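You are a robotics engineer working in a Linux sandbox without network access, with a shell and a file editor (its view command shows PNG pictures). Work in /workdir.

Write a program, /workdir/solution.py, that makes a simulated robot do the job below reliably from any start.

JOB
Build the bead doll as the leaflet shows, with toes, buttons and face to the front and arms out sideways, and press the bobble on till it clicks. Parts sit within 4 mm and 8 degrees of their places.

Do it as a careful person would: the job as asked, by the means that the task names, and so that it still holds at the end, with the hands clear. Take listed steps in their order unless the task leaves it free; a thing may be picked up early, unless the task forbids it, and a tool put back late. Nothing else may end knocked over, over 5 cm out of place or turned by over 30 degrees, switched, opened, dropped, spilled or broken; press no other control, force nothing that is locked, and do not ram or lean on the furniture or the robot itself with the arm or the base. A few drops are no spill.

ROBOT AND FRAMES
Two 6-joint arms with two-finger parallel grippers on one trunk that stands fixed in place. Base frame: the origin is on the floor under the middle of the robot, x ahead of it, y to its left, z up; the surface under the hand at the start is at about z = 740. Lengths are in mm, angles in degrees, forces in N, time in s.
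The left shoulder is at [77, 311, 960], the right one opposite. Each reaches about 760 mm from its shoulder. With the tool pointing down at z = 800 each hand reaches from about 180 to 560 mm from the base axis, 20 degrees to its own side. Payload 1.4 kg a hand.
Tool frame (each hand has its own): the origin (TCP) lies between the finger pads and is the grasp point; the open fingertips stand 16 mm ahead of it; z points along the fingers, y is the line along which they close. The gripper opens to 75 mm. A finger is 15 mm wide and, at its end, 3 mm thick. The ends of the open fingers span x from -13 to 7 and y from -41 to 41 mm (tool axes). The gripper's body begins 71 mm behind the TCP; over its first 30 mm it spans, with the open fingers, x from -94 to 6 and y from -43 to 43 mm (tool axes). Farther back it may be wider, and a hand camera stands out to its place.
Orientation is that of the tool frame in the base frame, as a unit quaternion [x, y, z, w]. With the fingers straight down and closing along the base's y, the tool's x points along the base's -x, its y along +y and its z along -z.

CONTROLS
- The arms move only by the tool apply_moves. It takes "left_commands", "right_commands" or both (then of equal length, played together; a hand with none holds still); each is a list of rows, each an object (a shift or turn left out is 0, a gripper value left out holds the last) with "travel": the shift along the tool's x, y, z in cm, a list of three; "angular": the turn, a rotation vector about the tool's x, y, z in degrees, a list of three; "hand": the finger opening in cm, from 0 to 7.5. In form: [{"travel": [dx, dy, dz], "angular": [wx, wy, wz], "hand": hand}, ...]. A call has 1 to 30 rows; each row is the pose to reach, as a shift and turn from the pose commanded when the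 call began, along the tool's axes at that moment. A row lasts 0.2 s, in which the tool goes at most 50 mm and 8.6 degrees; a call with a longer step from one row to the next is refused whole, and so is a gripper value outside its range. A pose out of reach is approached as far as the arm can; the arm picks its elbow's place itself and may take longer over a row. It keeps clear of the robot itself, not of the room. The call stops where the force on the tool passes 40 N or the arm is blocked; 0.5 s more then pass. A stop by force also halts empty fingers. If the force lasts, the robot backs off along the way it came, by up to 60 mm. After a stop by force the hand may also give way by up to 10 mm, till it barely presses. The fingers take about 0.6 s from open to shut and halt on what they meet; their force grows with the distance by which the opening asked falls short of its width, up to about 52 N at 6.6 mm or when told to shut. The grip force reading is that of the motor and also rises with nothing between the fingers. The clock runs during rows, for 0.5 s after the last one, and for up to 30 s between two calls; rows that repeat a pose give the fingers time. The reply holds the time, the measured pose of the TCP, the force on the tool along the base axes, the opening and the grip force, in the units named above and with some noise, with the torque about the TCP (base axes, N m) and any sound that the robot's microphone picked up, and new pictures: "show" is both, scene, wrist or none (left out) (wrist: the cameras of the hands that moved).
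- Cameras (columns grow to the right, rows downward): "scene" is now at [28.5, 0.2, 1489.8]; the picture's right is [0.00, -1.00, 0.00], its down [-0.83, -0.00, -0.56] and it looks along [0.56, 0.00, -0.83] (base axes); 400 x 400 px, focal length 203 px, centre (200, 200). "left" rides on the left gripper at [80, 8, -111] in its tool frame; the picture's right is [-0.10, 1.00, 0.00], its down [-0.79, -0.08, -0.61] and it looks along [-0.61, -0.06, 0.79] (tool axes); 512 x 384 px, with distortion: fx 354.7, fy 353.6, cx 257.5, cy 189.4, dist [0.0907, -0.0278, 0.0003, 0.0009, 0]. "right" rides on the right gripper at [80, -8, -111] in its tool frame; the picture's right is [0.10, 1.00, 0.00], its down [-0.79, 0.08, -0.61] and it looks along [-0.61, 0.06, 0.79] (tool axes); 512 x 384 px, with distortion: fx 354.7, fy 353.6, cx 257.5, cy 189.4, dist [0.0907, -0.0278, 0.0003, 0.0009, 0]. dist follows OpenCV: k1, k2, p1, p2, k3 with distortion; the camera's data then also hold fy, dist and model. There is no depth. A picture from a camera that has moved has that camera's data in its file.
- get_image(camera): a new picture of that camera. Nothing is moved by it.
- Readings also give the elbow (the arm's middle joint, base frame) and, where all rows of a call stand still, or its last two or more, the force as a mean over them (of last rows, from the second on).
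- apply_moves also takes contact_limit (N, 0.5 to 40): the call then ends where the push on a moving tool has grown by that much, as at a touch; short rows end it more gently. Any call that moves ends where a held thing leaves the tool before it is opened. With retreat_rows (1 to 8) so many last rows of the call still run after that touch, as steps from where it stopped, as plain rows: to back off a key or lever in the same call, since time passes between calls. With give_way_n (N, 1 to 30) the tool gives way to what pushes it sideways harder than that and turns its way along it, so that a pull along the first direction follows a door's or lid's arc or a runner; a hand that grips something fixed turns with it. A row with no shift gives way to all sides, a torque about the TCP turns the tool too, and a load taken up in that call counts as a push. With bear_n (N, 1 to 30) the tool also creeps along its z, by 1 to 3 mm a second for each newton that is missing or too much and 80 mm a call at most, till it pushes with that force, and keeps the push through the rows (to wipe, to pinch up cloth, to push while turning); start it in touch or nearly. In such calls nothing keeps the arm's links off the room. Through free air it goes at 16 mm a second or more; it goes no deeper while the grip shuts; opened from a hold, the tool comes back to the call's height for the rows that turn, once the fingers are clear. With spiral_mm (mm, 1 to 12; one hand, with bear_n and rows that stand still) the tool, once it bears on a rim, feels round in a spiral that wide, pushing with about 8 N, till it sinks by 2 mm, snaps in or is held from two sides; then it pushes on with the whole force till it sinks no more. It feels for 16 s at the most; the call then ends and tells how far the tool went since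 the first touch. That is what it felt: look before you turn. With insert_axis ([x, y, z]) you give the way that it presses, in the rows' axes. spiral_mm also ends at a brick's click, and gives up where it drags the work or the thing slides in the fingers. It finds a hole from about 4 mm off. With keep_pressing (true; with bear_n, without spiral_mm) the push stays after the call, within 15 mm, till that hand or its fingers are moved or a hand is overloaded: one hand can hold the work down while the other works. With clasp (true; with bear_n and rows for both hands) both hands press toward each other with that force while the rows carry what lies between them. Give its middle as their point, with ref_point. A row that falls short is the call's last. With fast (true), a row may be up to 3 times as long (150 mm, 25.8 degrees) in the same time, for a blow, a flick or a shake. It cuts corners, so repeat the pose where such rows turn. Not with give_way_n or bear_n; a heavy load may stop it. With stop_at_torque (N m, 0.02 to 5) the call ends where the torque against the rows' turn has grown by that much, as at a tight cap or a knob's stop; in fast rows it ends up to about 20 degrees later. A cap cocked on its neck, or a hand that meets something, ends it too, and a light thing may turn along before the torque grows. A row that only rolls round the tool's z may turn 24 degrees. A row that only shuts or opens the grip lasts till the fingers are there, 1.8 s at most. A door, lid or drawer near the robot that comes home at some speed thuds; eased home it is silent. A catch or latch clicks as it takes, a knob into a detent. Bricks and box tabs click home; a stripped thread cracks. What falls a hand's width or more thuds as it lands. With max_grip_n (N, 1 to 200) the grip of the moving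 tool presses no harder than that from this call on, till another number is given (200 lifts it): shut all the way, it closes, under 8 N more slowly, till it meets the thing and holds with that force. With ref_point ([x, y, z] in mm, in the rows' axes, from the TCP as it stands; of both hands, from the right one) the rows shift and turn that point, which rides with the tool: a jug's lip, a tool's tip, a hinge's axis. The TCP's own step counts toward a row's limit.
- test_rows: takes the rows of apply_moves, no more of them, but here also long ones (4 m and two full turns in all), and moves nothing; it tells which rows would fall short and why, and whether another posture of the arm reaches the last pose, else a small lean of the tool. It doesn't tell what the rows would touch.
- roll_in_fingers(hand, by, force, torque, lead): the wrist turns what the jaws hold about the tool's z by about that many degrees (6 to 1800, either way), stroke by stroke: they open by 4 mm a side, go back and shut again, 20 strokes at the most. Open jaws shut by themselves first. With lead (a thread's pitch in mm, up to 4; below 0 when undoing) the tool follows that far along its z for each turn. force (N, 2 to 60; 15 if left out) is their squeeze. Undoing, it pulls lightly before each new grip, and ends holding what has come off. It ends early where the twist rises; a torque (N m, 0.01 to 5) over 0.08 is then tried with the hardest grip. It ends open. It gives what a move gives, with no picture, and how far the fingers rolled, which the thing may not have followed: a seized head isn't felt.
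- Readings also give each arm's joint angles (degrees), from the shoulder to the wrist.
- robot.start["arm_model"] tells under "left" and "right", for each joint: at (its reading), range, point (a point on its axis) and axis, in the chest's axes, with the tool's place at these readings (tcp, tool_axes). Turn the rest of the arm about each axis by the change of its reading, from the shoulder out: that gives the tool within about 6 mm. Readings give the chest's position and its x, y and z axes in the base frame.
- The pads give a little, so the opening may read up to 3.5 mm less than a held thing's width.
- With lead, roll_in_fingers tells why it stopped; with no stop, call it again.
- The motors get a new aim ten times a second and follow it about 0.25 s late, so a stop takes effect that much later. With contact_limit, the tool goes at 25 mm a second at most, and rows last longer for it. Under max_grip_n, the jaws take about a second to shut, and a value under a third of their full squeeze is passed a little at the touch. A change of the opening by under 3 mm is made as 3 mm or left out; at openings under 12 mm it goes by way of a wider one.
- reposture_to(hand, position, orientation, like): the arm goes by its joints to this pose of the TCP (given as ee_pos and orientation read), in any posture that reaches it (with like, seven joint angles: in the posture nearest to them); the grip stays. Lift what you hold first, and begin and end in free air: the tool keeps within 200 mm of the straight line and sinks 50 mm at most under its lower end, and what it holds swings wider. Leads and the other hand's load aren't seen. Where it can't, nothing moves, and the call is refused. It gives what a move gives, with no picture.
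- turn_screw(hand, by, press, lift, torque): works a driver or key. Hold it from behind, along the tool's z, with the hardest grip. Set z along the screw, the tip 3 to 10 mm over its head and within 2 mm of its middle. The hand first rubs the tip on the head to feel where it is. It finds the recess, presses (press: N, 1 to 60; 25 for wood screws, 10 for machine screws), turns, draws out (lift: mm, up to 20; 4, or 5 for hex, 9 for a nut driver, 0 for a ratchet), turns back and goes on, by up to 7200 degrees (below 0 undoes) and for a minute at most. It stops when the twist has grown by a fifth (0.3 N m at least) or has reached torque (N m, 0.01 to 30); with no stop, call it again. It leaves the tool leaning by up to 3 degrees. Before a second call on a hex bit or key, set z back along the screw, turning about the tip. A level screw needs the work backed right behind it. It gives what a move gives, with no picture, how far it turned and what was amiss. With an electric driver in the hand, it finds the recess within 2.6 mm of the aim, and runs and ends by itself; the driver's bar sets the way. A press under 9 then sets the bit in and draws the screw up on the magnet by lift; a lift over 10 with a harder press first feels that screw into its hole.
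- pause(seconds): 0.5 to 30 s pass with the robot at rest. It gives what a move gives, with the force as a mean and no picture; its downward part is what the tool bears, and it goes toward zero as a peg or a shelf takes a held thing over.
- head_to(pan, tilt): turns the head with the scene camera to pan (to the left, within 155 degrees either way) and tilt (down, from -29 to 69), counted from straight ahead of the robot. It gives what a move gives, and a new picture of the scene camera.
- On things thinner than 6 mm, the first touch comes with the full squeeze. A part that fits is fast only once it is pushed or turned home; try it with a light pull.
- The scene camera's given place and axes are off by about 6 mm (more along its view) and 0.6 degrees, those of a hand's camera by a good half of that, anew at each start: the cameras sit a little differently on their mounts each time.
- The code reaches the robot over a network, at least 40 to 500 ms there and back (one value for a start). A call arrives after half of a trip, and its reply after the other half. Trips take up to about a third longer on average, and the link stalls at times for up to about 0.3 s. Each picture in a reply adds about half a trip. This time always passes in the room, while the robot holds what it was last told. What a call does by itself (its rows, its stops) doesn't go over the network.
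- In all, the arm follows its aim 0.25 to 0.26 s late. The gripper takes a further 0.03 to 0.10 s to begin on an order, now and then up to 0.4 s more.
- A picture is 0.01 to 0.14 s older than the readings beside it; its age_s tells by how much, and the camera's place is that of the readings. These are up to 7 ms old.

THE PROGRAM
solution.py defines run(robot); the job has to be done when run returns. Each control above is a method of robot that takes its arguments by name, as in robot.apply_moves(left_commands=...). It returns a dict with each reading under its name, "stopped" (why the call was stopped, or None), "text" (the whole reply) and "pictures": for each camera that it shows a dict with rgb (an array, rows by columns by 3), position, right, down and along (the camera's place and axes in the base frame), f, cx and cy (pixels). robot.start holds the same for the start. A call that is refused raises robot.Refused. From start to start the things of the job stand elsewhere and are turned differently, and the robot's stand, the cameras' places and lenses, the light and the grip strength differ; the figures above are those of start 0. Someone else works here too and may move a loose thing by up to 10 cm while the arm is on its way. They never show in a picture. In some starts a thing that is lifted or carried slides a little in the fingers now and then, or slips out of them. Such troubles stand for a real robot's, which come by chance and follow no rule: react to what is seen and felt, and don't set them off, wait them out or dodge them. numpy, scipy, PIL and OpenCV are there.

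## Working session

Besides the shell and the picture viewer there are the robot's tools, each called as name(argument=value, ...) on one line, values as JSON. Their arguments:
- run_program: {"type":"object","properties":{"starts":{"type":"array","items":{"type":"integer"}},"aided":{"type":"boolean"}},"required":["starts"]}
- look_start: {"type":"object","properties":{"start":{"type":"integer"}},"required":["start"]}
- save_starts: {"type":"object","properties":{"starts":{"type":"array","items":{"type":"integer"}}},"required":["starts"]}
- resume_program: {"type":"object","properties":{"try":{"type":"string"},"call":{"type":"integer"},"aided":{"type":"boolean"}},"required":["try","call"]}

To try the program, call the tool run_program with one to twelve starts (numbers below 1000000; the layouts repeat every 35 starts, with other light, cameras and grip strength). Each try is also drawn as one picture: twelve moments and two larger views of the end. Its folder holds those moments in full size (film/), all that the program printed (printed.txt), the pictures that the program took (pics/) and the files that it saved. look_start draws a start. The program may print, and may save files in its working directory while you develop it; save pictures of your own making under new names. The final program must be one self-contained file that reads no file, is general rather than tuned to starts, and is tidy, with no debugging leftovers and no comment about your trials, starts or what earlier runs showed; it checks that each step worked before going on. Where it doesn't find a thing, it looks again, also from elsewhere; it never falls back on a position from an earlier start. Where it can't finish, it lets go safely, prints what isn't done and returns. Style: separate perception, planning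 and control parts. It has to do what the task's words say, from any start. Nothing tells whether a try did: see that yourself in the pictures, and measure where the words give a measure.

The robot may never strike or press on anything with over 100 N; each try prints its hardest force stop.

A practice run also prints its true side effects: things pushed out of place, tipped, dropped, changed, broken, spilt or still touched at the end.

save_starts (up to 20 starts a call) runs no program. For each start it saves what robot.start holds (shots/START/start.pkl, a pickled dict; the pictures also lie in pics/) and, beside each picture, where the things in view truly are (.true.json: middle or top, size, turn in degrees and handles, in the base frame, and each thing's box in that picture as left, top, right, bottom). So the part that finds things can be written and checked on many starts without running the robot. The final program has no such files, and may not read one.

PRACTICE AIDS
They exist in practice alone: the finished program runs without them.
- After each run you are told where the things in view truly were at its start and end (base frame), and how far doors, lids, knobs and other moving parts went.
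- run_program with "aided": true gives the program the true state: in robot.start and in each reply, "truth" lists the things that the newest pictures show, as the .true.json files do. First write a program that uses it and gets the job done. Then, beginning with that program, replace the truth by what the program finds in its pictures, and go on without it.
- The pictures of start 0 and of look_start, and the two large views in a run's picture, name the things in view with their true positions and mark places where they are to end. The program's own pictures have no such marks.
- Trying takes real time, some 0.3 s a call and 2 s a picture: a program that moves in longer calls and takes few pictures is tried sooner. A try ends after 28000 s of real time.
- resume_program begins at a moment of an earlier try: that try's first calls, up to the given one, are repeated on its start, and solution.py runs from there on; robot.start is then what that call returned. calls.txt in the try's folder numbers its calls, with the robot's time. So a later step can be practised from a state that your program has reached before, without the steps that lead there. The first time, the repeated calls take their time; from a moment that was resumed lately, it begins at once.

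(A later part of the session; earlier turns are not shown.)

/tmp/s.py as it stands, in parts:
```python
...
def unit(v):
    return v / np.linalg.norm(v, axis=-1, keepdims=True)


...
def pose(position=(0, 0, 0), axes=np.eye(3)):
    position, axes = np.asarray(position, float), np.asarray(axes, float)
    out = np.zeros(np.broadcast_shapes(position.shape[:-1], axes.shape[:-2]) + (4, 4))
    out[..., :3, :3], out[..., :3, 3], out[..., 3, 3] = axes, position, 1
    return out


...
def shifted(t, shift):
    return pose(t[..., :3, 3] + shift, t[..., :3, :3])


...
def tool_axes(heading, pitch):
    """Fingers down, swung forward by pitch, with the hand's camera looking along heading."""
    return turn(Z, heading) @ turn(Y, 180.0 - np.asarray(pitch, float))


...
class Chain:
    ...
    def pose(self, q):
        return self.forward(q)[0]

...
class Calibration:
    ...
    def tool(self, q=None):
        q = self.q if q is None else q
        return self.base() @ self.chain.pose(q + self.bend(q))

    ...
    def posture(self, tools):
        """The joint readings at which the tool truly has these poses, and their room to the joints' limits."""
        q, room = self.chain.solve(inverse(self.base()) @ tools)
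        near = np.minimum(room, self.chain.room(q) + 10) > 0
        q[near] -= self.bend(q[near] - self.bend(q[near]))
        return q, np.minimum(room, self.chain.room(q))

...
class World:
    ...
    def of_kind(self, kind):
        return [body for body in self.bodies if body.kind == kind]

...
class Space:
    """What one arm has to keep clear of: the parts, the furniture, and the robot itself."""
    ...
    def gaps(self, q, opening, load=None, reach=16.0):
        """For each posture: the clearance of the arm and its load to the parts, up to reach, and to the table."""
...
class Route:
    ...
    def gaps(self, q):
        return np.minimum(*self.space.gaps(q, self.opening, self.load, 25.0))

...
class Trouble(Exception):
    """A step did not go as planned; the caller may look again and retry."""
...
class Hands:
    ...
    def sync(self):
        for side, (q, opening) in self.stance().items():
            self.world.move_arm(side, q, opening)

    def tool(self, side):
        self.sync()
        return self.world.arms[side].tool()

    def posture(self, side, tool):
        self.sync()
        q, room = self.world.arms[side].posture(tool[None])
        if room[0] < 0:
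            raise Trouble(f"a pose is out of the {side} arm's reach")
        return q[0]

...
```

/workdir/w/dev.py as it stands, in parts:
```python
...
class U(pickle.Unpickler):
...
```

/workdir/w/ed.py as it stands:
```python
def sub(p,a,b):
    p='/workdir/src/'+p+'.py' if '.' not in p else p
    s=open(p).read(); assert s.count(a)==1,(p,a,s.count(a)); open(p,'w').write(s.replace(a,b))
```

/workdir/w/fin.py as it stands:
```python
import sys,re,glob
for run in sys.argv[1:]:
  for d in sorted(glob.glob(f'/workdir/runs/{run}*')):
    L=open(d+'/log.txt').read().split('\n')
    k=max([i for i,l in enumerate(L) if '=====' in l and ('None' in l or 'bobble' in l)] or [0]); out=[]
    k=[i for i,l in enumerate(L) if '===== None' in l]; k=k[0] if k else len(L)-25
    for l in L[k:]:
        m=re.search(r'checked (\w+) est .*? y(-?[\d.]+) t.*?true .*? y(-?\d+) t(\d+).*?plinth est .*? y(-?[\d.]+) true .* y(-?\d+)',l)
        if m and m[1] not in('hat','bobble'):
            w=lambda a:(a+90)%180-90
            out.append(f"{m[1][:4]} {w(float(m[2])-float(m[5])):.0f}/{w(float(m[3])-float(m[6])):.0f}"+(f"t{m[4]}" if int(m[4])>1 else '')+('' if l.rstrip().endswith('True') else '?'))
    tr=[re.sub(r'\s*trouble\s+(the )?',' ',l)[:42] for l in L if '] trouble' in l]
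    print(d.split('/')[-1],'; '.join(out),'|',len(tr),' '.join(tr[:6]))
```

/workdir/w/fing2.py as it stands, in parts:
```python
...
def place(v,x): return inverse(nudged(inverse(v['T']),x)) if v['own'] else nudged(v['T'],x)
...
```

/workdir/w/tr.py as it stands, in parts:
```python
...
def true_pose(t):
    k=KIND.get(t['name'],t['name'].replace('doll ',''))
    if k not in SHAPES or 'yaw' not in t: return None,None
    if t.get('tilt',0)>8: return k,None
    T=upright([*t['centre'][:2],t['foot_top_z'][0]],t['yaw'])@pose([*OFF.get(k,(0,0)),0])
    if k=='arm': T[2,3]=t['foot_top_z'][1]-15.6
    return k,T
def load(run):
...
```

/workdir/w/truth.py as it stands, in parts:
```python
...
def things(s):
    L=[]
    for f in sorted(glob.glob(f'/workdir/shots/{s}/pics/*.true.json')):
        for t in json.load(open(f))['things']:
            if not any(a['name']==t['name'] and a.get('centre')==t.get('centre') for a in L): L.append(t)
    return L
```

```bash
cd /workdir; cat w/truth.py | head -20; python - <<'E'
import sys; sys.path.insert(0,'w')
import pickle,numpy as np
from truth import things
from tr import *
f=open('runs/035_start119/replies.pkl','rb')
seen={}
while True:
    try: n,name,r=pickle.load(f)
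    except EOFError: break
    for t in r.get('truth') or []:
        if 'centre' in t and ('stocking' in t['name'] or 'plinth' in t['name'] or 'skirt' in t['name']):
            k=(t['name'],tuple(np.round(np.array(t['centre'])/12)))
            if k not in seen and n<240: seen[k]=1; print(n,t['name'],t['centre'])
print([ (t['name'],t['centre']) for t in things(14) if 'centre' in t and ('stocking' in t['name'] or 'plinth' in t['name'] or 'skirt' in t['name'])])
out=[]
for n in range(35):
    st=pickle.load(open(f'shots/{n}/start.pkl','rb'))
    for t in things(n):
        if 'centre' in t and true_pose(t)[0]:
            c=np.array(t['centre']); d=min(np.hypot(c[0]-77,c[1]-s*311) for s in (1,-1))
            out.append((round(d),n,t['name'],c[:2].tolist()))
out.sort(reverse=True)
for o in out[:22]: print(o)
E
```

```text
import json,glob,numpy as np
def things(s):
    L=[]
    for f in sorted(glob.glob(f'/workdir/shots/{s}/pics/*.true.json')):
        for t in json.load(open(f))['things']:
            if not any(a['name']==t['name'] and a.get('centre')==t.get('centre') for a in L): L.append(t)
    return L
1 doll plinth [501.0, 29.0, 783.0]
1 striped doll stocking [441.0, -115.0, 758.0]
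1 striped doll stocking [756.0, 208.0, 758.0]
1 doll skirt [644.0, 131.0, 827.0]
164 striped doll stocking [441.0, -115.0, 768.0]
165 striped doll stocking [441.0, -115.0, 781.0]
166 striped doll stocking [441.0, -114.0, 792.0]
168 striped doll stocking [498.0, 15.0, 866.0]
172 striped doll stocking [499.0, 16.0, 850.0]
173 striped doll stocking [497.0, 15.0, 850.0]
177 striped doll stocking [496.0, 14.0, 846.0]
184 striped doll stocking [498.0, 14.0, 846.0]
198 striped doll stocking [497.0, 15.0, 833.0]
201 striped doll stocking [498.0, 15.0, 826.0]
202 striped doll stocking [497.0, 15.0, 812.0]
203 striped doll stocking [498.0, 15.0, 803.0]
204 striped doll stocking [498.0, 15.0, 795.0]
206 striped doll stocking [497.0, 15.0, 793.0]
[('doll plinth', [501.0, 29.0, 783.0]), ('striped doll stocking', [441.0, -115.0, 758.0]), ('doll skirt', [644.0, 131.0, 827.0])]
(688, 29, 'doll arm', [694.0, -6.0])
(678, 25, 'doll arm', [688.0, 18.0])
(668, 25, 'doll arm', [705.0, 83.0])
(654, 1, 'doll arm', [653.0, 1.0])
(645, 11, 'doll arm', [647.0, 10.0])
(645, 8, 'doll hat', [655.0, -24.0])
(645, 5, 'doll arm', [652.0, 19.0])
(642, 26, 'doll hat', [650.0, -21.0])
(642, 17, 'doll shoe', [718.0, 278.0])
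(640, 25, 'doll shoe', [716.0, 272.0])
(637, 30, 'doll arm', [643.0, 19.0])
(635, 11, 'doll arm', [659.0, -56.0])
(630, 27, 'doll hat', [633.0, -15.0])
(629, 34, 'doll arm', [648.0, 46.0])
(627, 29, 'doll arm', [633.0, 22.0])
(627, 28, 'doll arm', [643.0, -41.0])
(622, 23, 'doll arm', [626.0, 19.0])
(620, 14, 'doll arm', [639.0, -49.0])
(619, 4, 'doll flounce', [617.0, 9.0])
(617, 17, 'doll arm', [615.0, 8.0])
(616, 8, 'doll arm', [649.0, 82.0])
(615, 18, 'doll hat', [615.0, 14.0])
```

```bash
cd /workdir; for d in runs/*; do n=${d##*start}; if [ $((n % 35)) = 14 ]; then echo $d; grep "plan stocking" $d/log.txt 2>/dev/null | cut -c1-200 | head -8; tail -2 $d/printed.txt | cut -c1-150; fi; done; python - <<'E'
import glob,re,numpy as np
out={}
for f in glob.glob('/workdir/runs/0[23]*/log.txt'):
    n=int(f.split('start')[1].split('/')[0])%35
    for l in open(f):
        m=re.match(r'\[\d+\] plan (\w+) est \[([^\]]*)\].*\| (left|right) (w\S+ \S+) cost (\S+)',l)
        if m and 'inhand' not in l:
            p=np.array(m[2].split(),float); d=np.hypot(p[0]-77,p[1]-(311 if m[3]=='left' else -311))
            if d>635: out[(n,m[1],m[3])]=(round(d),p[2],m[4],m[5])
for k,v in sorted(out.items(),key=lambda e:-e[1][0]): print(k,v)
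E
```

```text
runs/013_start49
runs/027_start14
[172] plan stocking est [ 441.7 -112.5  740.1] y-0.0 t0.0 | true [ 441. -115.  740.] y-107 t0 | right w18 h70p30>h48p30 cost 1.3 drop 0.0 to [498.2  16.7 771. ]
[190] plan stocking est [ 441.7 -112.4  740.3] y-0.4 t0.1 | true [ 442. -115.  740.] y-107 t0 | w17.6 inhand [12.6  0.  30.6] | right w18 h70p31>h49p30 cost 0.8 drop 0.0 to [498.1  16.7 771. ]
[194] plan stocking est [ 441.1 -114.   775. ] y-1.3 t1.1 | true [ 441. -116.  775.] y-108 t1 | w17.6 inhand [12.5  0.  30.5] | right w18 h69p31>h49p30 cost 0.8 drop 0.0 to [498.1  16.7 771. ]
[224] plan stocking est [756.6 209.8 740.1] y-0.0 t0.0 | true [756. 208. 740.] y148 t0 None
[224] plan stocking est [756.6 209.8 740.1] y-0.0 t0.0 | true [756. 208. 740.] y148 t0 None
[224] plan stocking est [756.6 209.8 740.1] y-0.0 t0.0 | true [756. 208. 740.] y148 t0 None
[224] plan stocking est [756.6 209.8 740.1] y-0.0 t0.0 | true [756. 208. 740.] y148 t0 None
[224] plan stocking est [756.6 209.8 740.1] y-0.0 t0.0 | true [756. 208. 740.] y148 t0 None
Giving up: no way was found to move the stocking.
undone ['stocking', 'skirt', 'flounce', 'sash', 'bodice', 'arm', 'ruff', 'head', 'wig', 'hat', 'bobble']
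runs/030_start14
[135] plan stocking est [ 441.1 -113.2  740.1] y0.0 t0.0 | true [ 441. -115.  740.] y-107 t0 | right w18 h70p30>h58p30 cost 1.3 drop 0.0 to [497.6  15.8 771.1]
[150] plan stocking est [ 441.2 -113.1  740.3] y-0.6 t0.8 | true [ 441. -114.  740.] y-107 t1 | w17.6 inhand [12.1 -0.  31.8] | right w18 h70p30>h48p30 cost 0.8 drop 0.0 to [497.6  15.9 771.1]
[154] plan stocking est [ 440.3 -113.2  775.1] y-0.7 t2.0 | true [ 440. -115.  775.] y-107 t2 | w17.6 inhand [12.1 -0.  31.6] | right w18 h70p30>h49p29 cost 0.8 drop 0.0 to [497.6  15.9 771.1]
[183] plan stocking est [756.3 208.8 740. ] y0.0 t0.0 | true [756. 208. 740.] y148 t0 | left w18 h0p58>h-62p58 cost 5.7 drop 0.0 to [504.3  45.2 771. ]
[209] plan stocking est [757.6 208.9 740.1] y-0.1 t0.8 | true [756. 208. 740.] y154 t1 | w16.6 inhand [27.3 -0.4 28.5] | left w18 h-0p58>h-62p57 cost 0.9 drop 0.0 to [504.2  45.2 771.1]
[214] plan stocking est [756.8 208.3 772.4] y0.2 t0.5 | true [754. 208. 772.] y155 t1 | w16.6 inhand [26.8 -0.4 29.3] | left w18 h-0p57>h-62p57 cost 0.9 drop 0.0 to [504.2  45.2 771.1]
undone ['wig']
runs/035_start119
[145] plan stocking est [ 441.6 -111.8  740.1] y0.0 t0.0 | true [ 441. -115.  740.] y-107 t0 | right w18 h70p30>h48p30 cost 1.3 drop 0.0 to [498.   17.2 771. ]
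[163] plan stocking est [ 442.5 -112.1  740.1] y0.2 t0.7 | true [ 442. -115.  740.] y-107 t1 | w17.6 inhand [12.1 -0.1 31.6] | right w18 h70p30>h48p29 cost 0.8 drop 0.0 to [498.   17.2 771. ]
[167] plan stocking est [ 441.5 -111.3  774.6] y0.2 t1.8 | true [ 441. -114.  774.] y-107 t2 | w17.6 inhand [12.1 -0.  31.6] | right w18 h69p31>h47p29 cost 0.8 drop 0.0 to [498.   17.2 771. ]
[217] plan stocking est [757.  209.9 740. ] y-0.0 t0.0 | true [756. 208. 740.] y148 t0 | left w18 h-0p58>h-62p58 cost 5.9 drop 0.0 to [504.5  46.4 771. ]
[263] plan stocking est [759.7 213.2 740.2] y0.5 t0.3 | true [758. 211. 740.] y145 t0 | left w18 h-9p58>h-62p58 cost 15.3 drop 0.0 to [504.5  46.3 771. ]
[302] plan stocking est [761.2 208.9 740. ] y-1.2 t0.4 | true [760. 207. 740.] y152 t0 None
[302] plan stocking est [761.2 208.9 740. ] y-1.2 t0.4 | true [760. 207. 740.] y152 t0 None
[302] plan stocking est [761.2 208.9 740. ] y-1.2 t0.4 | true [760. 207. 740.] y152 t0 None
Giving up: no way was found to move the stocking.
undone ['stocking', 'skirt', 'flounce', 'sash', 'bodice', 'arm', 'ruff', 'head', 'wig', 'hat', 'bobble']
(25, 'arm', 'right') (694, np.float64(791.7), 'w8.4 h45p53>h89p52', '4.2')
(14, 'stocking', 'left') (690, np.float64(740.2), 'w18 h-9p58>h-62p58', '15.3')
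(34, 'stocking', 'left') (680, np.float64(739.9), 'w18 h-0p58>h-91p58', '5.2')
(9, 'wig', 'right') (680, np.float64(740.0), 'w45.8 h41p50>h34p50', '2.0')
(33, 'skirt', 'right') (677, np.float64(740.0), 'w5.8 h132p70>h76p70', '13.0')
(34, 'arm', 'right') (675, np.float64(791.7), 'w19.2 h60p58>h80p58', '2.6')
(17, 'arm', 'right') (672, np.float64(791.6), 'w19.2 h70p59>h81p70', '9.4')
(25, 'arm', 'left') (669, np.float64(791.7), 'w8.4 h-55p55>h-12p54', '21.0')
(28, 'arm', 'left') (667, np.float64(791.8), 'w19.2 h6p58>h-97p59', '12.9')
(30, 'arm', 'right') (659, np.float64(791.8), 'w8.4 h78p53>h72p52', '11.7')
(24, 'arm', 'right') (657, np.float64(791.6), 'w8.4 h78p53>h101p53', '8.2')
(1, 'arm', 'left') (654, np.float64(791.6), 'w19.2 h-68p61>h-80p60', '3.3')
(23, 'arm', 'right') (649, np.float64(791.8), 'w8.4 h31p55>h115p54', '6.4')
(16, 'arm', 'right') (648, np.float64(791.7), 'w8.4 h78p55>h76p54', '6.2')
(11, 'arm', 'left') (648, np.float64(791.7), 'w19.2 h-65p61>h-78p60', '3.0')
(8, 'hat', 'right') (646, np.float64(739.8), 'w29.6 h10p50>h46p50', '2.7')
(17, 'shoe', 'left') (644, np.float64(739.8), 'w39.8 h19p46>h30p45', '14.4')
(5, 'arm', 'left') (641, np.float64(791.6), 'w19.2 h-60p59>h-74p78', '10.3')
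(26, 'hat', 'right') (641, np.float64(739.7), 'w29.6 h10p50>h36p50', '2.7')
(29, 'arm', 'left') (635, np.float64(791.8), 'w19.2 h-25p46>h-75p45', '1.8')
```

```bash
cd /workdir; export OMP_NUM_THREADS=1 OPENBLAS_NUM_THREADS=1; cat w/armdbg.py | head -30; cat > w/far.py <<'E'
import sys; sys.path.insert(0,'/workdir/w'); sys.path.insert(0,'/workdir/src')
import dev; from dev import *
class RR: pass
dev.R=RR()
B=U(open('/workdir/runs/035_start119/none_302.pkl','rb')).load()
W=B.world
b=[b for b in W.of_kind('stocking') if not b.mounted][0]
print(b.place[:3,3], W.arms['left'].values[:24].round(2))
sp=Space(W,'left',[b],B.hands.parking['right'])
for z in (24,28,31,33):
  for pitch in (55,57.5,60,62.5,65):
    best=None
    for h in (-20,-10,0,10):
        T=pose(b.place[:3,3]+Z*z,tool_axes(h,pitch))@pose(-PAD)
        q,room=W.arms['left'].posture(T[None]); g,t=sp.gaps(q,22,reach=10.)
        if best is None or room[0]>best[0]: best=(room[0].round(1),h,g[0].round(1),t[0].round(1),q[0].round(0))
    print(z,pitch,best)
E
python w/far.py
```

```text
import sys; sys.path.insert(0,'/workdir/w')
from fake import *
np.set_printoptions(precision=1,suppress=True,linewidth=200)
def upto(n,kind):
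    B=make(n); D=B.doll; W=B.world
    for step in STEPS:
        if step.kind==kind: break
        for b in W.of_kind(step.kind):
            b.place=D.goals(b)[0].place; b.mounted=True; b.fallen=False
    return B
if __name__=='__main__':
  for n in map(int,sys.argv[1:]):
    B=upto(n,'arm' ); D=B.doll; W=B.world
    print('layout',n,'plinth',D.plinth.place[:2,3],round(yaw_of(D.plinth.place)),'rest',W.of_kind('rest')[0].place[:2,3],round(yaw_of(W.of_kind('rest')[0].place)))
    for b in W.of_kind('arm'):
        J=Journey(W,b,D.departure(b),D.goals(b),B.hands.parking)
        s=J.exact(J.start); nh=len(HOLDS['arm']); nc=len(J.tools)//nh
        print(' arm',b.place[:3,3],round(yaw_of(b.place)),round(tilt_of(b.place)),b.place[2,:3],'start',[[int(np.isfinite(s[k,h*nc:(h+1)*nc]).sum()) for h in range(nh)] for k in range(2)],end=' ')
        out=[]
        for g in D.goals(b):
            J=Journey(W,b,D.departure(b),[g],B.hands.parking); m=J.solve(); r=Relay(J).solve(); out.append((m and round(float(m.cost),1), r and round(float(r.cost),1)))
        print(out)
import json,glob
def picture(run,call):
    k=sum('show' in l for l in open(f'/workdir/runs/{run}/moves.txt').readlines()[:call])
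    fs=sorted((int(f.split('/')[-1].split('_')[0]),f) for f in glob.glob(f'/workdir/runs/{run}/pics/*.json')); f=[f for n,f in fs if n][k-1]
    d=json.load(open(f)); d['rgb']=cv2.imread(f[:-4]+'png')[...,::-1]; return f.split('_')[-1][:-5],d
def replay(run,call,state=None):
    st=max((int(f.split('state_')[1].split('_')[0]),f) for f in glob.glob(f'/workdir/runs/{run}/state_*') if int(f.split('state_')[1].split('_')[0])<=(state or call))[1]
    B=dev.U(open(st,'rb')).load(); W=B.world; side,d=picture(run,call)
[761.2 208.9 740. ] [-11.8   4.    0.    0.2  -1.1   0.   -0.1   0.5  -0.5  -3.4  -1.1  -3.7  -0.    0.    0.    0.   -0.   -0.    0.    0.    0.1   0.4  -0.   -0. ]
24 55 (np.float64(-90.0), -20, np.float64(-23.7), np.float64(-7.8), array([ 5., 93., 14., 20., 78., -8.]))
24 57.5 (np.float64(1.0), -10, np.float64(1.5), np.float64(-7.2), array([ 7., 87., 26., 12., 88.,  2.]))
24 60 (np.float64(10.8), -10, np.float64(1.0), np.float64(-14.0), array([ 7., 83., 36.,  4., 88.,  2.]))
24 62.5 (np.float64(17.0), -10, np.float64(0.5), np.float64(-20.9), array([ 7., 81., 43., -3., 88.,  3.]))
24 65 (np.float64(21.7), -10, np.float64(-0.1), np.float64(-27.7), array([ 7., 80., 47., -9., 88.,  3.]))
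28 55 (np.float64(-90.0), -20, np.float64(-22.8), np.float64(-3.9), array([ 5., 92., 14., 21., 78., -8.]))
28 57.5 (np.float64(1.3), -10, np.float64(2.1), np.float64(-3.2), array([ 7., 86., 27., 12., 88.,  2.]))
28 60 (np.float64(11.0), -10, np.float64(1.3), np.float64(-10.0), array([ 7., 82., 37.,  4., 88.,  2.]))
28 62.5 (np.float64(17.3), -10, np.float64(0.8), np.float64(-16.9), array([ 7., 80., 43., -3., 88.,  3.]))
28 65 (np.float64(22.0), -10, np.float64(0.3), np.float64(-23.7), array([ 7., 79., 48., -9., 88.,  3.]))
31 55 (np.float64(-90.0), -20, np.float64(-24.4), np.float64(-0.9), array([ 5., 92., 14., 21., 78., -8.]))
31 57.5 (np.float64(1.5), -10, np.float64(3.0), np.float64(-0.2), array([ 7., 85., 27., 13., 88.,  2.]))
31 60 (np.float64(11.2), -10, np.float64(1.5), np.float64(-7.0), array([ 7., 82., 37.,  4., 88.,  2.]))
31 62.5 (np.float64(17.5), -10, np.float64(1.1), np.float64(-13.9), array([ 7., 80., 43., -2., 88.,  3.]))
31 65 (np.float64(22.2), -10, np.float64(0.6), np.float64(-20.7), array([ 7., 79., 48., -8., 88.,  3.]))
33 55 (np.float64(-90.0), -20, np.float64(-24.5), np.float64(1.1), array([ 5., 92., 14., 21., 78., -8.]))
33 57.5 (np.float64(1.7), -10, np.float64(3.7), np.float64(1.8), array([ 7., 85., 27., 13., 88.,  2.]))
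33 60 (np.float64(11.3), -10, np.float64(1.8), np.float64(-5.0), array([ 7., 81., 37.,  4., 88.,  2.]))
33 62.5 (np.float64(17.6), -10, np.float64(1.3), np.float64(-11.9), array([ 7., 79., 43., -2., 88.,  3.]))
33 65 (np.float64(22.3), -10, np.float64(0.8), np.float64(-18.7), array([ 7., 78., 48., -8., 88.,  3.]))
```

```bash
cd /workdir; export OMP_NUM_THREADS=1 OPENBLAS_NUM_THREADS=1; cat > w/far2.py <<'E'
import sys,glob; sys.path.insert(0,'/workdir/w'); sys.path.insert(0,'/workdir/src')
import dev; from dev import *
class RR: pass
dev.R=RR()
out=[]
for d in sorted(glob.glob('/workdir/runs/03[035]*')):
    fs=glob.glob(d+'/state_*_skirt.pkl') or glob.glob(d+'/state_*_stocking.pkl')
    if not fs: continue
    try: B=U(open(fs[0],'rb')).load()
    except Exception as e: print(d,e); continue
    for side,sg in (('left',1),('right',-1)):
        a=B.world.arms[side]
        r=np.arange(660,720,1.0)
        T=pose(np.c_[77+r*np.cos(.15),sg*(311-r*np.sin(.15)),773+0*r],tool_axes(-sg*8.6,57.5))@pose(-PAD)
        room=a.posture(T)[1]
        out.append((r[room>3.5].max(initial=0),a.values[0].round(1),a.values[9].round(1),d[-6:],side))
out.sort()
print([int(o[0]) for o in out])
for o in out[:6]+out[-3:]: print(*o)
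E
python w/far2.py
```

```text
[686, 687, 690, 690, 690, 690, 692, 692, 692, 692, 693, 695, 696, 696, 696, 697, 697, 697, 697, 697, 698, 699, 700, 700, 700, 701, 701, 702, 703, 703, 703, 703, 703, 703, 703, 704, 704, 704, 705, 705, 706, 706, 706, 707, 707, 709, 709, 709, 710, 711, 711, 711, 712, 712, 713, 713, 713, 714, 715, 717, 719, 719, 719, 719]
686.0 -16.1 -3.8 tart27 left
687.0 -15.2 -2.9 art117 right
690.0 -13.0 -1.6 tart19 left
690.0 -12.5 -3.5 tart14 left
690.0 -12.3 -2.9 tart34 left
690.0 -11.7 -3.2 art119 left
719.0 18.7 5.9 art130 right
719.0 19.6 2.9 tart30 right
719.0 24.1 4.7 tart33 right
```

```bash
cd /workdir; python - <<'E'
import sys; sys.path.insert(0,'w')
from ed import sub
sub('hands','''        self.sync()
        q, room = self.world.arms[side].posture(tool[None])
        if room[0] < 0:
            raise Trouble(f"a pose is out of the {side} arm's reach")
        return q[0]
''','''        """The posture for a pose. An arm that is nearly straight cannot be steered finely, so it stays a bit short."""
        self.sync()
        arm = self.world.arms[side]
        inward = unit((arm.chain.base - tool[:3, 3]) * [1, 1, 0])
        q, room = arm.posture(shifted(tool, np.arange(0.0, 6.0, 0.25)[:, None] * inward))
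        first = (q[:, 2] > arm.chain.low[2] + 6.5).argmax()
        if room[first] < 0:
            raise Trouble(f"a pose is out of the {side} arm's reach")
        return q[first]
''')
sub('planning','''Hold((0, 0, 11), 18, cost=3.0), Hold((0, 0, 33), 18, cost=3.0)],''','''Hold((0, 0, 11), 18, cost=3.0), Hold((0, 0, 33), 18, cost=3.0),
                 Hold((0, 0, 31.5), 18, back=3.5, cost=9.0)],''')
E
for r in 128:580 130:638 139:606; do s=${r%:*}; c=${r#*:}; echo == $s; grep -v "look " runs/035_start$s/log.txt | awk -v c=$c '{n=substr($1,2)+0; if(n>c-75 && n<c+75) print}' | cut -c1-230; grep -E "^$((c-1)) " runs/035_start$s/moves.txt | cut -c1-110; done
```

```text
== 128
[509] lifted bodice est [305.1 -96.5 775.1] y-89.3 t1.4 | true [ 304. -100.  775.] y-89 t1 | w29.5 inhand [17.9  0.3 26.7]
[509] plan bodice est [305.1 -96.5 775.1] y-89.3 t1.4 | true [ 304. -100.  775.] y-89 t1 | w29.5 inhand [17.9  0.3 26.7] | left w30.8 h-114p45>h-40p46 cost 0.6 drop 0.0 to [430.8  -2.4 871.2]
[511] hover bodice est [ 425.    -2.2 1005.5] y-15.6 t0.5 | true [ 424.   -7. 1004.] y-15 t1 | plinth est [431.5  -2.4] y-14.9 true [430.0, -6.0] y165 t0 | w29.5 inhand [18.   0.3 26.4]
[525] aligned bodice est [430.9  -3.  983.5] y-15.3 t1.1 | true [430.  -5. 985.] y-15 t1 | plinth est [431.3  -2.5] y-14.9 true [430.0, -6.0] y165 t0 | w29.5 inhand [17.9  0.3 26.6]
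[531] entered bodice est [431.   -1.9 970.6] y-15.0 t0.9 | true [430.  -6. 969.] y-15 t1 | w29.5 inhand [17.7  0.3 26.9] [  0.1   0.3 -11.4]
[549] lowered bodice est [430.3  -2.1 873.2] y-15.3 t0.7 | true [430.  -6. 872.] y-16 t1 | plinth est [431.2  -2.8] y-14.9 true [430.0, -6.0] y165 t0 | w29.4 inhand [18.2  0.3 26.3]
[557] released bodice est [430.6  -3.5 871.1] y-15.5 t0.6 | true [430.  -6. 871.] y-15 t0 | plinth est [431.1  -3.1] y-14.9 true [430.0, -6.0] y165 t0
[560] checked bodice est [430.9  -3.  871. ] y-15.2 t0.4 | true [430.  -6. 871.] y-15 t0 | plinth est [431.1  -2.6] y-14.8 true [430.0, -6.0] y165 t0 True
[560] ===== arm cpu 97 wall 1649 pics 118 mem 264
[560] ===== arm cpu 97 wall 1649 pics 118 mem 264
[560] ===== arm cpu 110 wall 1667 pics 118 mem 265
[560] ===== arm cpu 110 wall 1667 pics 118 mem 265
[560] plan arm est [635.2  81.3 791.6] y81.9 t0.8 | true [633.8  76.6 791.4] y82 t1 | left w25.5 h32p57>h-61p75 cost 21.7 drop 0.0 to [ 411.3 -132.9  892.4] taker w8.4 h-59p-26
[578] before closing arm est [635.2  81.3 791.6] y82.1 t0.8 | true [633.8  76.6 791.4] y82 t1
[580] trouble  the fingers did not close round the arm
[585] ===== arm cpu 115 wall 1730 pics 121 mem 265
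[592] ===== arm cpu 117 wall 1753 pics 123 mem 265
[592] plan arm est [635.1  81.5 791.7] y65.8 t0.9 | true [633.7  78.2 791.4] y67 t2 | left w19.2 h26p59>h-84p66 cost 20.4 drop 0.0 to [ 390.1 -127.9  909.1] taker w8.4 h-93p-41
[607] before closing arm est [635.   81.4 791.6] y66.3 t0.9 | true [633.7  78.2 791.4] y67 t2
[609] closed arm est [634.7  81.5 791.7] y65.7 t1.2 | true [634.3  79.4 791.4] y64 t1 | w18.9 inhand [ 6.1 -0.1 14.2]
[609] plan arm est [634.7  81.5 791.7] y65.7 t1.2 | true [634.3  79.4 791.4] y64 t1 | w18.9 inhand [ 6.1 -0.1 14.2] | left w19.2 h26p59>h-80p73 cost 16.3 drop 0.0 to [ 428.2 -125.  1024.8] taker w8.4 h-90p-36
[612] eased rest est [631.3  55.6 740.1] y81.7 t0.2 | true [631.  54. 740.] y-98 t0 -0.03446245819657179
[619] lifted arm est [634.2  82.  828.2] y64.9 t0.9 | true [634.3  80.4 828.4] y64 t1 | w18.9 inhand [ 6.3 -0.  13.9]
[619] plan arm est [634.2  82.  828.2] y64.9 t0.9 | true [634.3  80.4 828.4] y64 t1 | w18.9 inhand [ 6.3 -0.  13.9] | left w19.2 h26p59>h-79p73 cost 16.3 drop 0.0 to [ 428.2 -125.  1024.8] taker w8.4 h-90p-36
[638] before closing arm est [ 428.3 -126.2 1022.5] y-43.7 t28.3 | true [439.0, -134.0, 1016.0] y-49 t28 | w18.9 inhand [ 5.3 -0.1 15.7]
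[640] closed arm est [ 429.2 -126.1 1022.4] y-44.9 t28.3 | true [439.0, -134.0, 1016.0] y-49 t28 | w6.5 inhand [ 24.3 -11.4   5.2]
[651] handed over arm est [ 428.8 -125.8 1022.8] y-45.7 t28.0 | true [438.0, -135.0, 1016.0] y-49 t27 | w6.5 inhand [ 25.  -11.2   4.9]
[651] plan arm est [ 428.8 -125.8 1022.8] y-45.7 t28.0 | true [438.0, -135.0, 1016.0] y-49 t27 | w6.5 inhand [ 25.  -11.2   4.9] | right w8.4 h-91p-37>h-63p-45 cost 9.3 drop 0.0 to [457.  -10.6 890.8]
[653] hover arm est [460.6 -11.6 925.8] y-15.5 t0.9 | true [458.8 -13.8 925.4] y-15 t1 | plinth est [431.3  -3.2] y-14.8 true [430.0, -6.0] y165 t0 | w6.5 inhand [ 24.9 -11.2   4.9]
579 apply_moves left 3 {'max_grip_n': 30.0} [629.2, 73.6, 807.6] [0.5, 0.5, 0.2] 18.7 26.8 None {'left_mean fo
== 130
[567] before closing bodice est [363.9  40.3 740. ] y-118.9 t0.1 | true [367.  41. 740.] y-119 t0
[569] closed bodice est [364.1  40.1 740.7] y-112.0 t1.0 | true [367.  40. 740.] y-112 t2 | w29.2 inhand [17.2  0.2 27.5]
[569] plan bodice est [364.1  40.1 740.7] y-112.0 t1.0 | true [367.  40. 740.] y-112 t2 | w29.2 inhand [17.2  0.2 27.5] | left w30.8 h-90p45>h-39p44 cost 0.8 drop 0.0 to [533.9  94.1 871.3]
[573] lifted bodice est [363.3  41.3 774.9] y-111.4 t1.2 | true [366.  41. 774.] y-112 t2 | w29.2 inhand [17.2  0.1 27.4]
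[573] plan bodice est [363.3  41.3 774.9] y-111.4 t1.2 | true [366.  41. 774.] y-112 t2 | w29.2 inhand [17.2  0.1 27.4] | left w30.8 h-89p45>h-39p44 cost 0.8 drop 0.0 to [533.9  94.1 871.3]
[575] hover bodice est [ 533.    94.5 1007.2] y-61.0 t0.3 | true [ 535.   96. 1006.] y-61 t1 | plinth est [534.2  94.2] y-60.9 true [536.0, 96.0] y-60 t0 | w29.2 inhand [17.3  0.  27.3]
[584] aligned bodice est [533.9  94.2 984. ] y-61.5 t0.7 | true [536.  96. 983.] y-61 t1 | plinth est [534.2  94.2] y-60.9 true [536.0, 96.0] y-60 t0 | w29.2 inhand [17.1  0.  27.6]
[588] entered bodice est [533.5  92.9 976.1] y-61.2 t0.5 | true [536.  95. 975.] y-61 t1 | w29.2 inhand [17.   0.  27.8] [ 0.7 -0.8 -6.1]
[604] lowered bodice est [533.6  95.  873.1] y-60.8 t0.3 | true [536.  96. 874.] y-61 t0 | plinth est [534.2  94.3] y-60.9 true [536.0, 96.0] y-60 t0 | w29.2 inhand [17.3  0.1 27.5]
[611] released bodice est [534.7  94.  871.3] y-60.8 t0.7 | true [536.  96. 871.] y-61 t0 | plinth est [534.5  94.2] y-60.9 true [536.0, 96.0] y-60 t0
[613] checked bodice est [534.6  93.9 871.1] y-60.5 t0.4 | true [536.  96. 871.] y-61 t0 | plinth est [534.7  93.9] y-60.9 true [536.0, 96.0] y-60 t0 True
[613] ===== arm cpu 129 wall 1789 pics 139 mem 263
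[613] ===== arm cpu 129 wall 1789 pics 139 mem 263
[613] ===== arm cpu 145 wall 1807 pics 139 mem 263
[613] ===== arm cpu 145 wall 1807 pics 139 mem 263
[613] plan arm est [700.5  72.1 791.7] y74.9 t0.8 | true [690.1  26.2 791.4] y-104 t2 | left w25.5 h-45p61>h86p-55 cost 18.4 drop 0.0 to [417.5 105.8 902.6] taker w8.4 h89p78
[636] before closing arm est [700.7  71.8 791.7] y74.7 t0.8 | true [702.8  74.8 791.4] y75 t1
[638] trouble  the fingers did not close round the arm
[641] ===== arm cpu 150 wall 1870 pics 143 mem 263
[649] ===== arm cpu 154 wall 1896 pics 146 mem 263
[649] search  {'wig': 1, 'arm': 2} [array([698.2,  81.7, 787.6])]
[670] ===== arm cpu 164 wall 1979 pics 152 mem 263
[670] plan arm est [699.4  74.2 791.4] y94.9 t0.8 | true [701.9  77.5 791.4] y96 t2 | left w8.4 h-55p52>h-31p52 cost 10.8 drop 0.0 to [521.8 116.8 890.7]
[690] before closing arm est [698.2  72.9 791.6] y96.2 t1.0 | true [701.9  77.5 791.4] y96 t2
[692] closed arm est [698.   73.3 791.6] y95.4 t1.3 | true [701.7  77.5 792.4] y95 t2 | w7.2 inhand [-27.   -7.9  12. ]
[692] plan arm est [698.   73.3 791.6] y95.4 t1.3 | true [701.7  77.5 792.4] y95 t2 | w7.2 inhand [-27.   -7.9  12. ] | left w8.4 h-54p52>h-30p51 cost 2.6 drop 0.0 to [521.9 116.3 890.7]
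[695] eased rest est [694.2  46.4 740.4] y80.6 t0.1 | true [698.  53. 740.] y-98 t0 0.33090955423790547
[702] lifted arm est [698.1  73.4 829. ] y95.3 t1.9 | true [702.7  77.5 829.4] y95 t2 | w7.0 inhand [-26.9  -7.8  11.6]
[702] plan arm est [698.1  73.4 829. ] y95.3 t1.9 | true [702.7  77.5 829.4] y95 t2 | w7.0 inhand [-26.9  -7.8  11.6] | left w8.4 h-53p52>h-30p50 cost 2.7 drop 0.0 to [522.  116.4 890.7]
[704] hover arm est [521.8 117.8 927.5] y119.2 t0.1 | true [525.1 118.6 927.4] y119 t1 | plinth est [534.8  92.8] y-61.1 true [536.0, 96.0] y-60 t0 | w7.0 inhand [-26.8  -7.8  11.4]
637 apply_moves left 3 {'max_grip_n': 30.0} [696.8, 79.8, 816.1] [-2.2, 0.3, -0.4] 19.2 26.8 None {'left_mean 
== 139
[533] lifted bodice est [ 434.4 -154.2  774.3] y-19.1 t0.8 | true [ 438. -147.  774.] y-19 t0 | w29.2 inhand [18.7  0.  26.1]
[533] plan bodice est [ 434.4 -154.2  774.3] y-19.1 t0.8 | true [ 438. -147.  774.] y-19 t0 | w29.2 inhand [18.7  0.  26.1] | left w30.8 h2p46>h-69p46 cost 0.7 drop 0.0 to [476.   63.6 871.5]
[535] hover bodice est [475.8  64.7 999.2] y-89.5 t1.9 | true [478.  70. 998.] y-89 t2 | plinth est [476.3  63.6] y-90.4 true [477.0, 71.0] y-90 t0 | w29.2 inhand [19.1  0.  25.8]
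[546] aligned bodice est [475.9  63.2 983.3] y-90.9 t0.7 | true [477.  71. 985.] y-91 t1 | plinth est [476.4  63.6] y-90.5 true [477.0, 71.0] y-90 t0 | w29.2 inhand [18.6 -0.  26.5]
[552] entered bodice est [475.7  63.  975.3] y-90.9 t0.4 | true [477.  71. 974.] y-91 t1 | w29.2 inhand [18.7 -0.  26.3] [ 0.3 -0.1 -6.9]
[572] lowered bodice est [475.6  63.7 871.5] y-91.1 t0.7 | true [476.  71. 873.] y-91 t0 | plinth est [476.4  63.6] y-90.5 true [477.0, 71.0] y-90 t0 | w29.2 inhand [19.2 -0.1 25.7]
[580] released bodice est [475.9  63.4 871.3] y-91.3 t0.6 | true [477.  70. 871.] y-91 t0 | plinth est [476.4  63.6] y-90.5 true [477.0, 71.0] y-90 t0
[582] checked bodice est [475.9  62.8 871.2] y-90.8 t0.5 | true [477.  70. 871.] y-91 t0 | plinth est [476.5  63.4] y-90.5 true [477.0, 71.0] y-90 t0 True
[582] ===== arm cpu 103 wall 1671 pics 119 mem 280
[582] ===== arm cpu 103 wall 1671 pics 119 mem 280
[582] ===== arm cpu 120 wall 1690 pics 119 mem 280
[582] ===== arm cpu 120 wall 1690 pics 119 mem 280
[582] plan arm est [667.9  93.6 791.7] y70.1 t1.2 | true [668.2 102.  791.4] y71 t1 | left w25.5 h-40p51>h111p-73 cost 18.7 drop 0.0 to [361.3 179.8 954.8] taker w8.4 h-138p-37
[604] before closing arm est [667.8  93.7 791.6] y69.9 t1.0 | true [668.2 102.  791.4] y71 t1
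[606] trouble  the fingers did not close round the arm
[609] ===== arm cpu 126 wall 1758 pics 123 mem 280
[616] ===== arm cpu 128 wall 1780 pics 125 mem 280
[616] plan arm est [668.   93.6 791.5] y96.3 t1.5 | true [669.9 103.5 791.4] y96 t2 | left w19.2 h-64p61>h-70p60 cost 6.2 drop 0.0 to [476.3  89.7 891.1]
[651] before closing arm est [668.   93.7 791.5] y96.3 t1.8 | true [669.9 103.5 791.4] y96 t2
[653] closed arm est [668.3  93.9 791.7] y95.4 t1.7 | true [670.7 104.5 792.4] y95 t1 | w18.0 inhand [ 6.9 -0.1 14.3]
[653] plan arm est [668.3  93.9 791.7] y95.4 t1.7 | true [670.7 104.5 792.4] y95 t1 | w18.0 inhand [ 6.9 -0.1 14.3] | left w19.2 h-63p61>h-69p59 cost 2.7 drop 0.0 to [476.3  89.6 891.1]
[658] eased rest est [659.3  68.8 740.1] y69.4 t0.2 | true [662.  80. 740.] y-110 t0 0.01704088086523825
[668] lifted arm est [667.4  94.7 826.2] y95.2 t1.5 | true [669.7 104.5 826.4] y95 t1 | w18.0 inhand [ 7.1 -0.  14. ]
[668] plan arm est [667.4  94.7 826.2] y95.2 t1.5 | true [669.7 104.5 826.4] y95 t1 | w18.0 inhand [ 7.1 -0.  14. ] | left w19.2 h-63p61>h-69p59 cost 3.2 drop 0.0 to [476.3  89.6 891.1]
[670] hover arm est [480.   91.2 928.8] y89.8 t1.4 | true [481.9  96.5 929.4] y89 t2 | plinth est [476.4  63.5] y-90.4 true [477.0, 71.0] y-90 t0 | w18.0 inhand [ 7.7 -0.  13.3]
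605 apply_moves left 3 {'max_grip_n': 30.0} [670.7, 105.6, 802.1] [-0.6, 0.1, 0.6] 19.2 26.9 None {'left_mean 
```

```bash
cd /workdir; grep -E "checked (arm|bodice)|released (arm|bodice)|=====" runs/035_start130/log.txt | awk '!s[$0]++' | cut -c1-200 | tail -32; python w/fin.py 035 | cut -c1-220
```

```text
[34] ===== shoe cpu 27 wall 188 pics 14 mem 262
[195] ===== stocking cpu 59 wall 595 pics 50 mem 263
[317] ===== skirt cpu 81 wall 889 pics 76 mem 263
[372] ===== flounce cpu 89 wall 1022 pics 89 mem 263
[435] ===== sash cpu 98 wall 1228 pics 102 mem 263
[493] ===== bodice cpu 107 wall 1424 pics 115 mem 263
[538] released bodice est [363.8  40.4 739.9] y-119.1 t0.0 | true [367.  41. 740.] y-119 t0 | plinth est [534.1  94.2] y-60.9 true [536.0, 96.0] y-60 t0
[611] released bodice est [534.7  94.  871.3] y-60.8 t0.7 | true [536.  96. 871.] y-61 t0 | plinth est [534.5  94.2] y-60.9 true [536.0, 96.0] y-60 t0
[613] checked bodice est [534.6  93.9 871.1] y-60.5 t0.4 | true [536.  96. 871.] y-61 t0 | plinth est [534.7  93.9] y-60.9 true [536.0, 96.0] y-60 t0 True
[613] ===== arm cpu 129 wall 1789 pics 139 mem 263
[613] ===== arm cpu 145 wall 1807 pics 139 mem 263
[641] ===== arm cpu 150 wall 1870 pics 143 mem 263
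[649] ===== arm cpu 154 wall 1896 pics 146 mem 263
[670] ===== arm cpu 164 wall 1979 pics 152 mem 263
[728] released arm est [521.1 117.1 890.5] y119.0 t2.8 | true [523.  117.5 891.4] y118 t4 | plinth est [534.6  93.2] y-61.1 true [536.0, 96.0] y-60 t0
[731] checked arm est [521.1 117.  890.5] y118.5 t3.2 | true [523.  117.5 891.4] y118 t4 | plinth est [534.6  93.2] y-61.1 true [536.0, 96.0] y-60 t0 True
[731] ===== arm cpu 175 wall 2160 pics 167 mem 263
[868] released arm est [546.5  68.7 890.5] y-63.1 t3.0 | true [546.9  74.4 891.4] y-61 t5 | plinth est [534.7  92.9] y-61.1 true [536.0, 96.0] y-60 t0
[871] checked arm est [546.3  69.3 890.7] y-62.7 t3.7 | true [546.9  74.4 891.4] y-61 t5 | plinth est [534.6  92.9] y-61.1 true [536.0, 96.0] y-60 t0 True
[871] ===== ruff cpu 189 wall 2570 pics 188 mem 263
[926] ===== head cpu 197 wall 2745 pics 201 mem 263
[990] ===== wig cpu 205 wall 2939 pics 215 mem 263
[1135] ===== hat cpu 241 wall 3332 pics 247 mem 263
[1193] ===== bobble cpu 250 wall 3516 pics 260 mem 263
[1195] checked bodice est [533.3  94.  870.5] y-64.2 t0.5 | true [535.  97. 870.] y-63 t0 | plinth est [534.5  93.1] y-61.1 true [536.0, 96.0] y-60 t0 True
[1200] checked arm est [545.1  70.1 890.4] y-62.9 t4.4 | true [547.   74.5 891.4] y-62 t5 | plinth est [534.5  93.2] y-61.1 true [536.0, 96.0] y-60 t0 True
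[1203] checked arm est [521.5 117.7 890.3] y114.4 t4.2 | true [523.6 119.3 891.4] y115 t5 | plinth est [534.3  92.8] y-61.0 true [536.0, 96.0] y-60 t0 True
[1281] ===== None cpu 264 wall 3807 pics 278 mem 263
[1283] checked bodice est [533.5  93.7 870.3] y-64.6 t0.4 | true [536.  96. 870.] y-64 t0 | plinth est [534.4  92.9] y-61.1 true [536.0, 96.0] y-60 t0 True
[1288] checked arm est [545.   69.7 890.3] y-62.7 t4.3 | true [547.   73.5 891.4] y-62 t5 | plinth est [534.4  92.9] y-61.1 true [536.0, 96.0] y-60 t0 True
[1291] checked arm est [522.  117.6 890.2] y113.6 t4.2 | true [524.5 119.2 891.4] y114 t5 | plinth est [534.3  92.7] y-61.0 true [536.0, 96.0] y-60 t0 True
035_start107 shoe -0/0; bodi -0/0; shoe 0/0; wig 0/1; head -0/0; arm 1/1t5; arm -0/1t5 | 0 
035_start112 bodi -1/-1; shoe 1/0; shoe 2/2; wig -0/0; head 1/1; arm 3/2t5; arm 1/-1t5 | 2 [467] left arm was stopped: stopped in row [478] sash is not as it was
035_start115 bodi 3/2; shoe 0/0; shoe 0/-1; wig -2/-1; head 2/2; arm -1/-1t5; arm 1/2t5 | 0 
035_start117 bodi -1/-1; shoe 0/0; shoe 1/1; wig -1/-1; head -1/-1; arm 1/0t5; arm -1/-1t5 | 1 [39] shoe is not as it was
035_start119  | 13 [258] fingers did not close round the stoc [258] a pose is out of the left arm's reac [297] fingers did not close round the stoc [297] a pose is out of the left arm's reac [302] no way was found to mov
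035_start121 bodi 0/0; shoe -0/-1; shoe 2/1; wig 0/0; head 2/1; arm -1/-2t5; arm -1/-1t5 | 0 
035_start123 bodi -1/-2; shoe 2/1; shoe -1/-1; wig -0/0; head 0/1; arm -2/-3t5; arm 0/-1t5 | 1 [157] stocking is not as it was
035_start126 bodi 0/0; shoe 1/1; shoe -0/0; wig -1/-1; head 0/1; arm 1/0t5; arm -1/0t5 | 1 [633] no way was found to move the arm
035_start127 shoe -1/-1; bodi 1/0; shoe 2/2; wig -1/-1; head -1/-2; arm 1/0t5; arm -4/-5t5 | 0 
035_start128 shoe -1/-1; shoe 0/0; bodi -1/-1; wig 1/1; head -1/0; arm -2/-3t5; arm -1/0t5 | 1 [580] fingers did not close round the arm
035_start130 bodi -4/-4; shoe -1/-1; shoe 2/1; wig 0/-1; head -0/-1; arm -2/-2t5; arm -5/-6t5 | 1 [638] fingers did not close round the arm
035_start139 bodi -2/-3; shoe 0/-1; shoe 1/0; wig -0/0; head 1/1; arm 3/3t5; arm -4/-4t5 | 1 [606] fingers did not close round the arm
```

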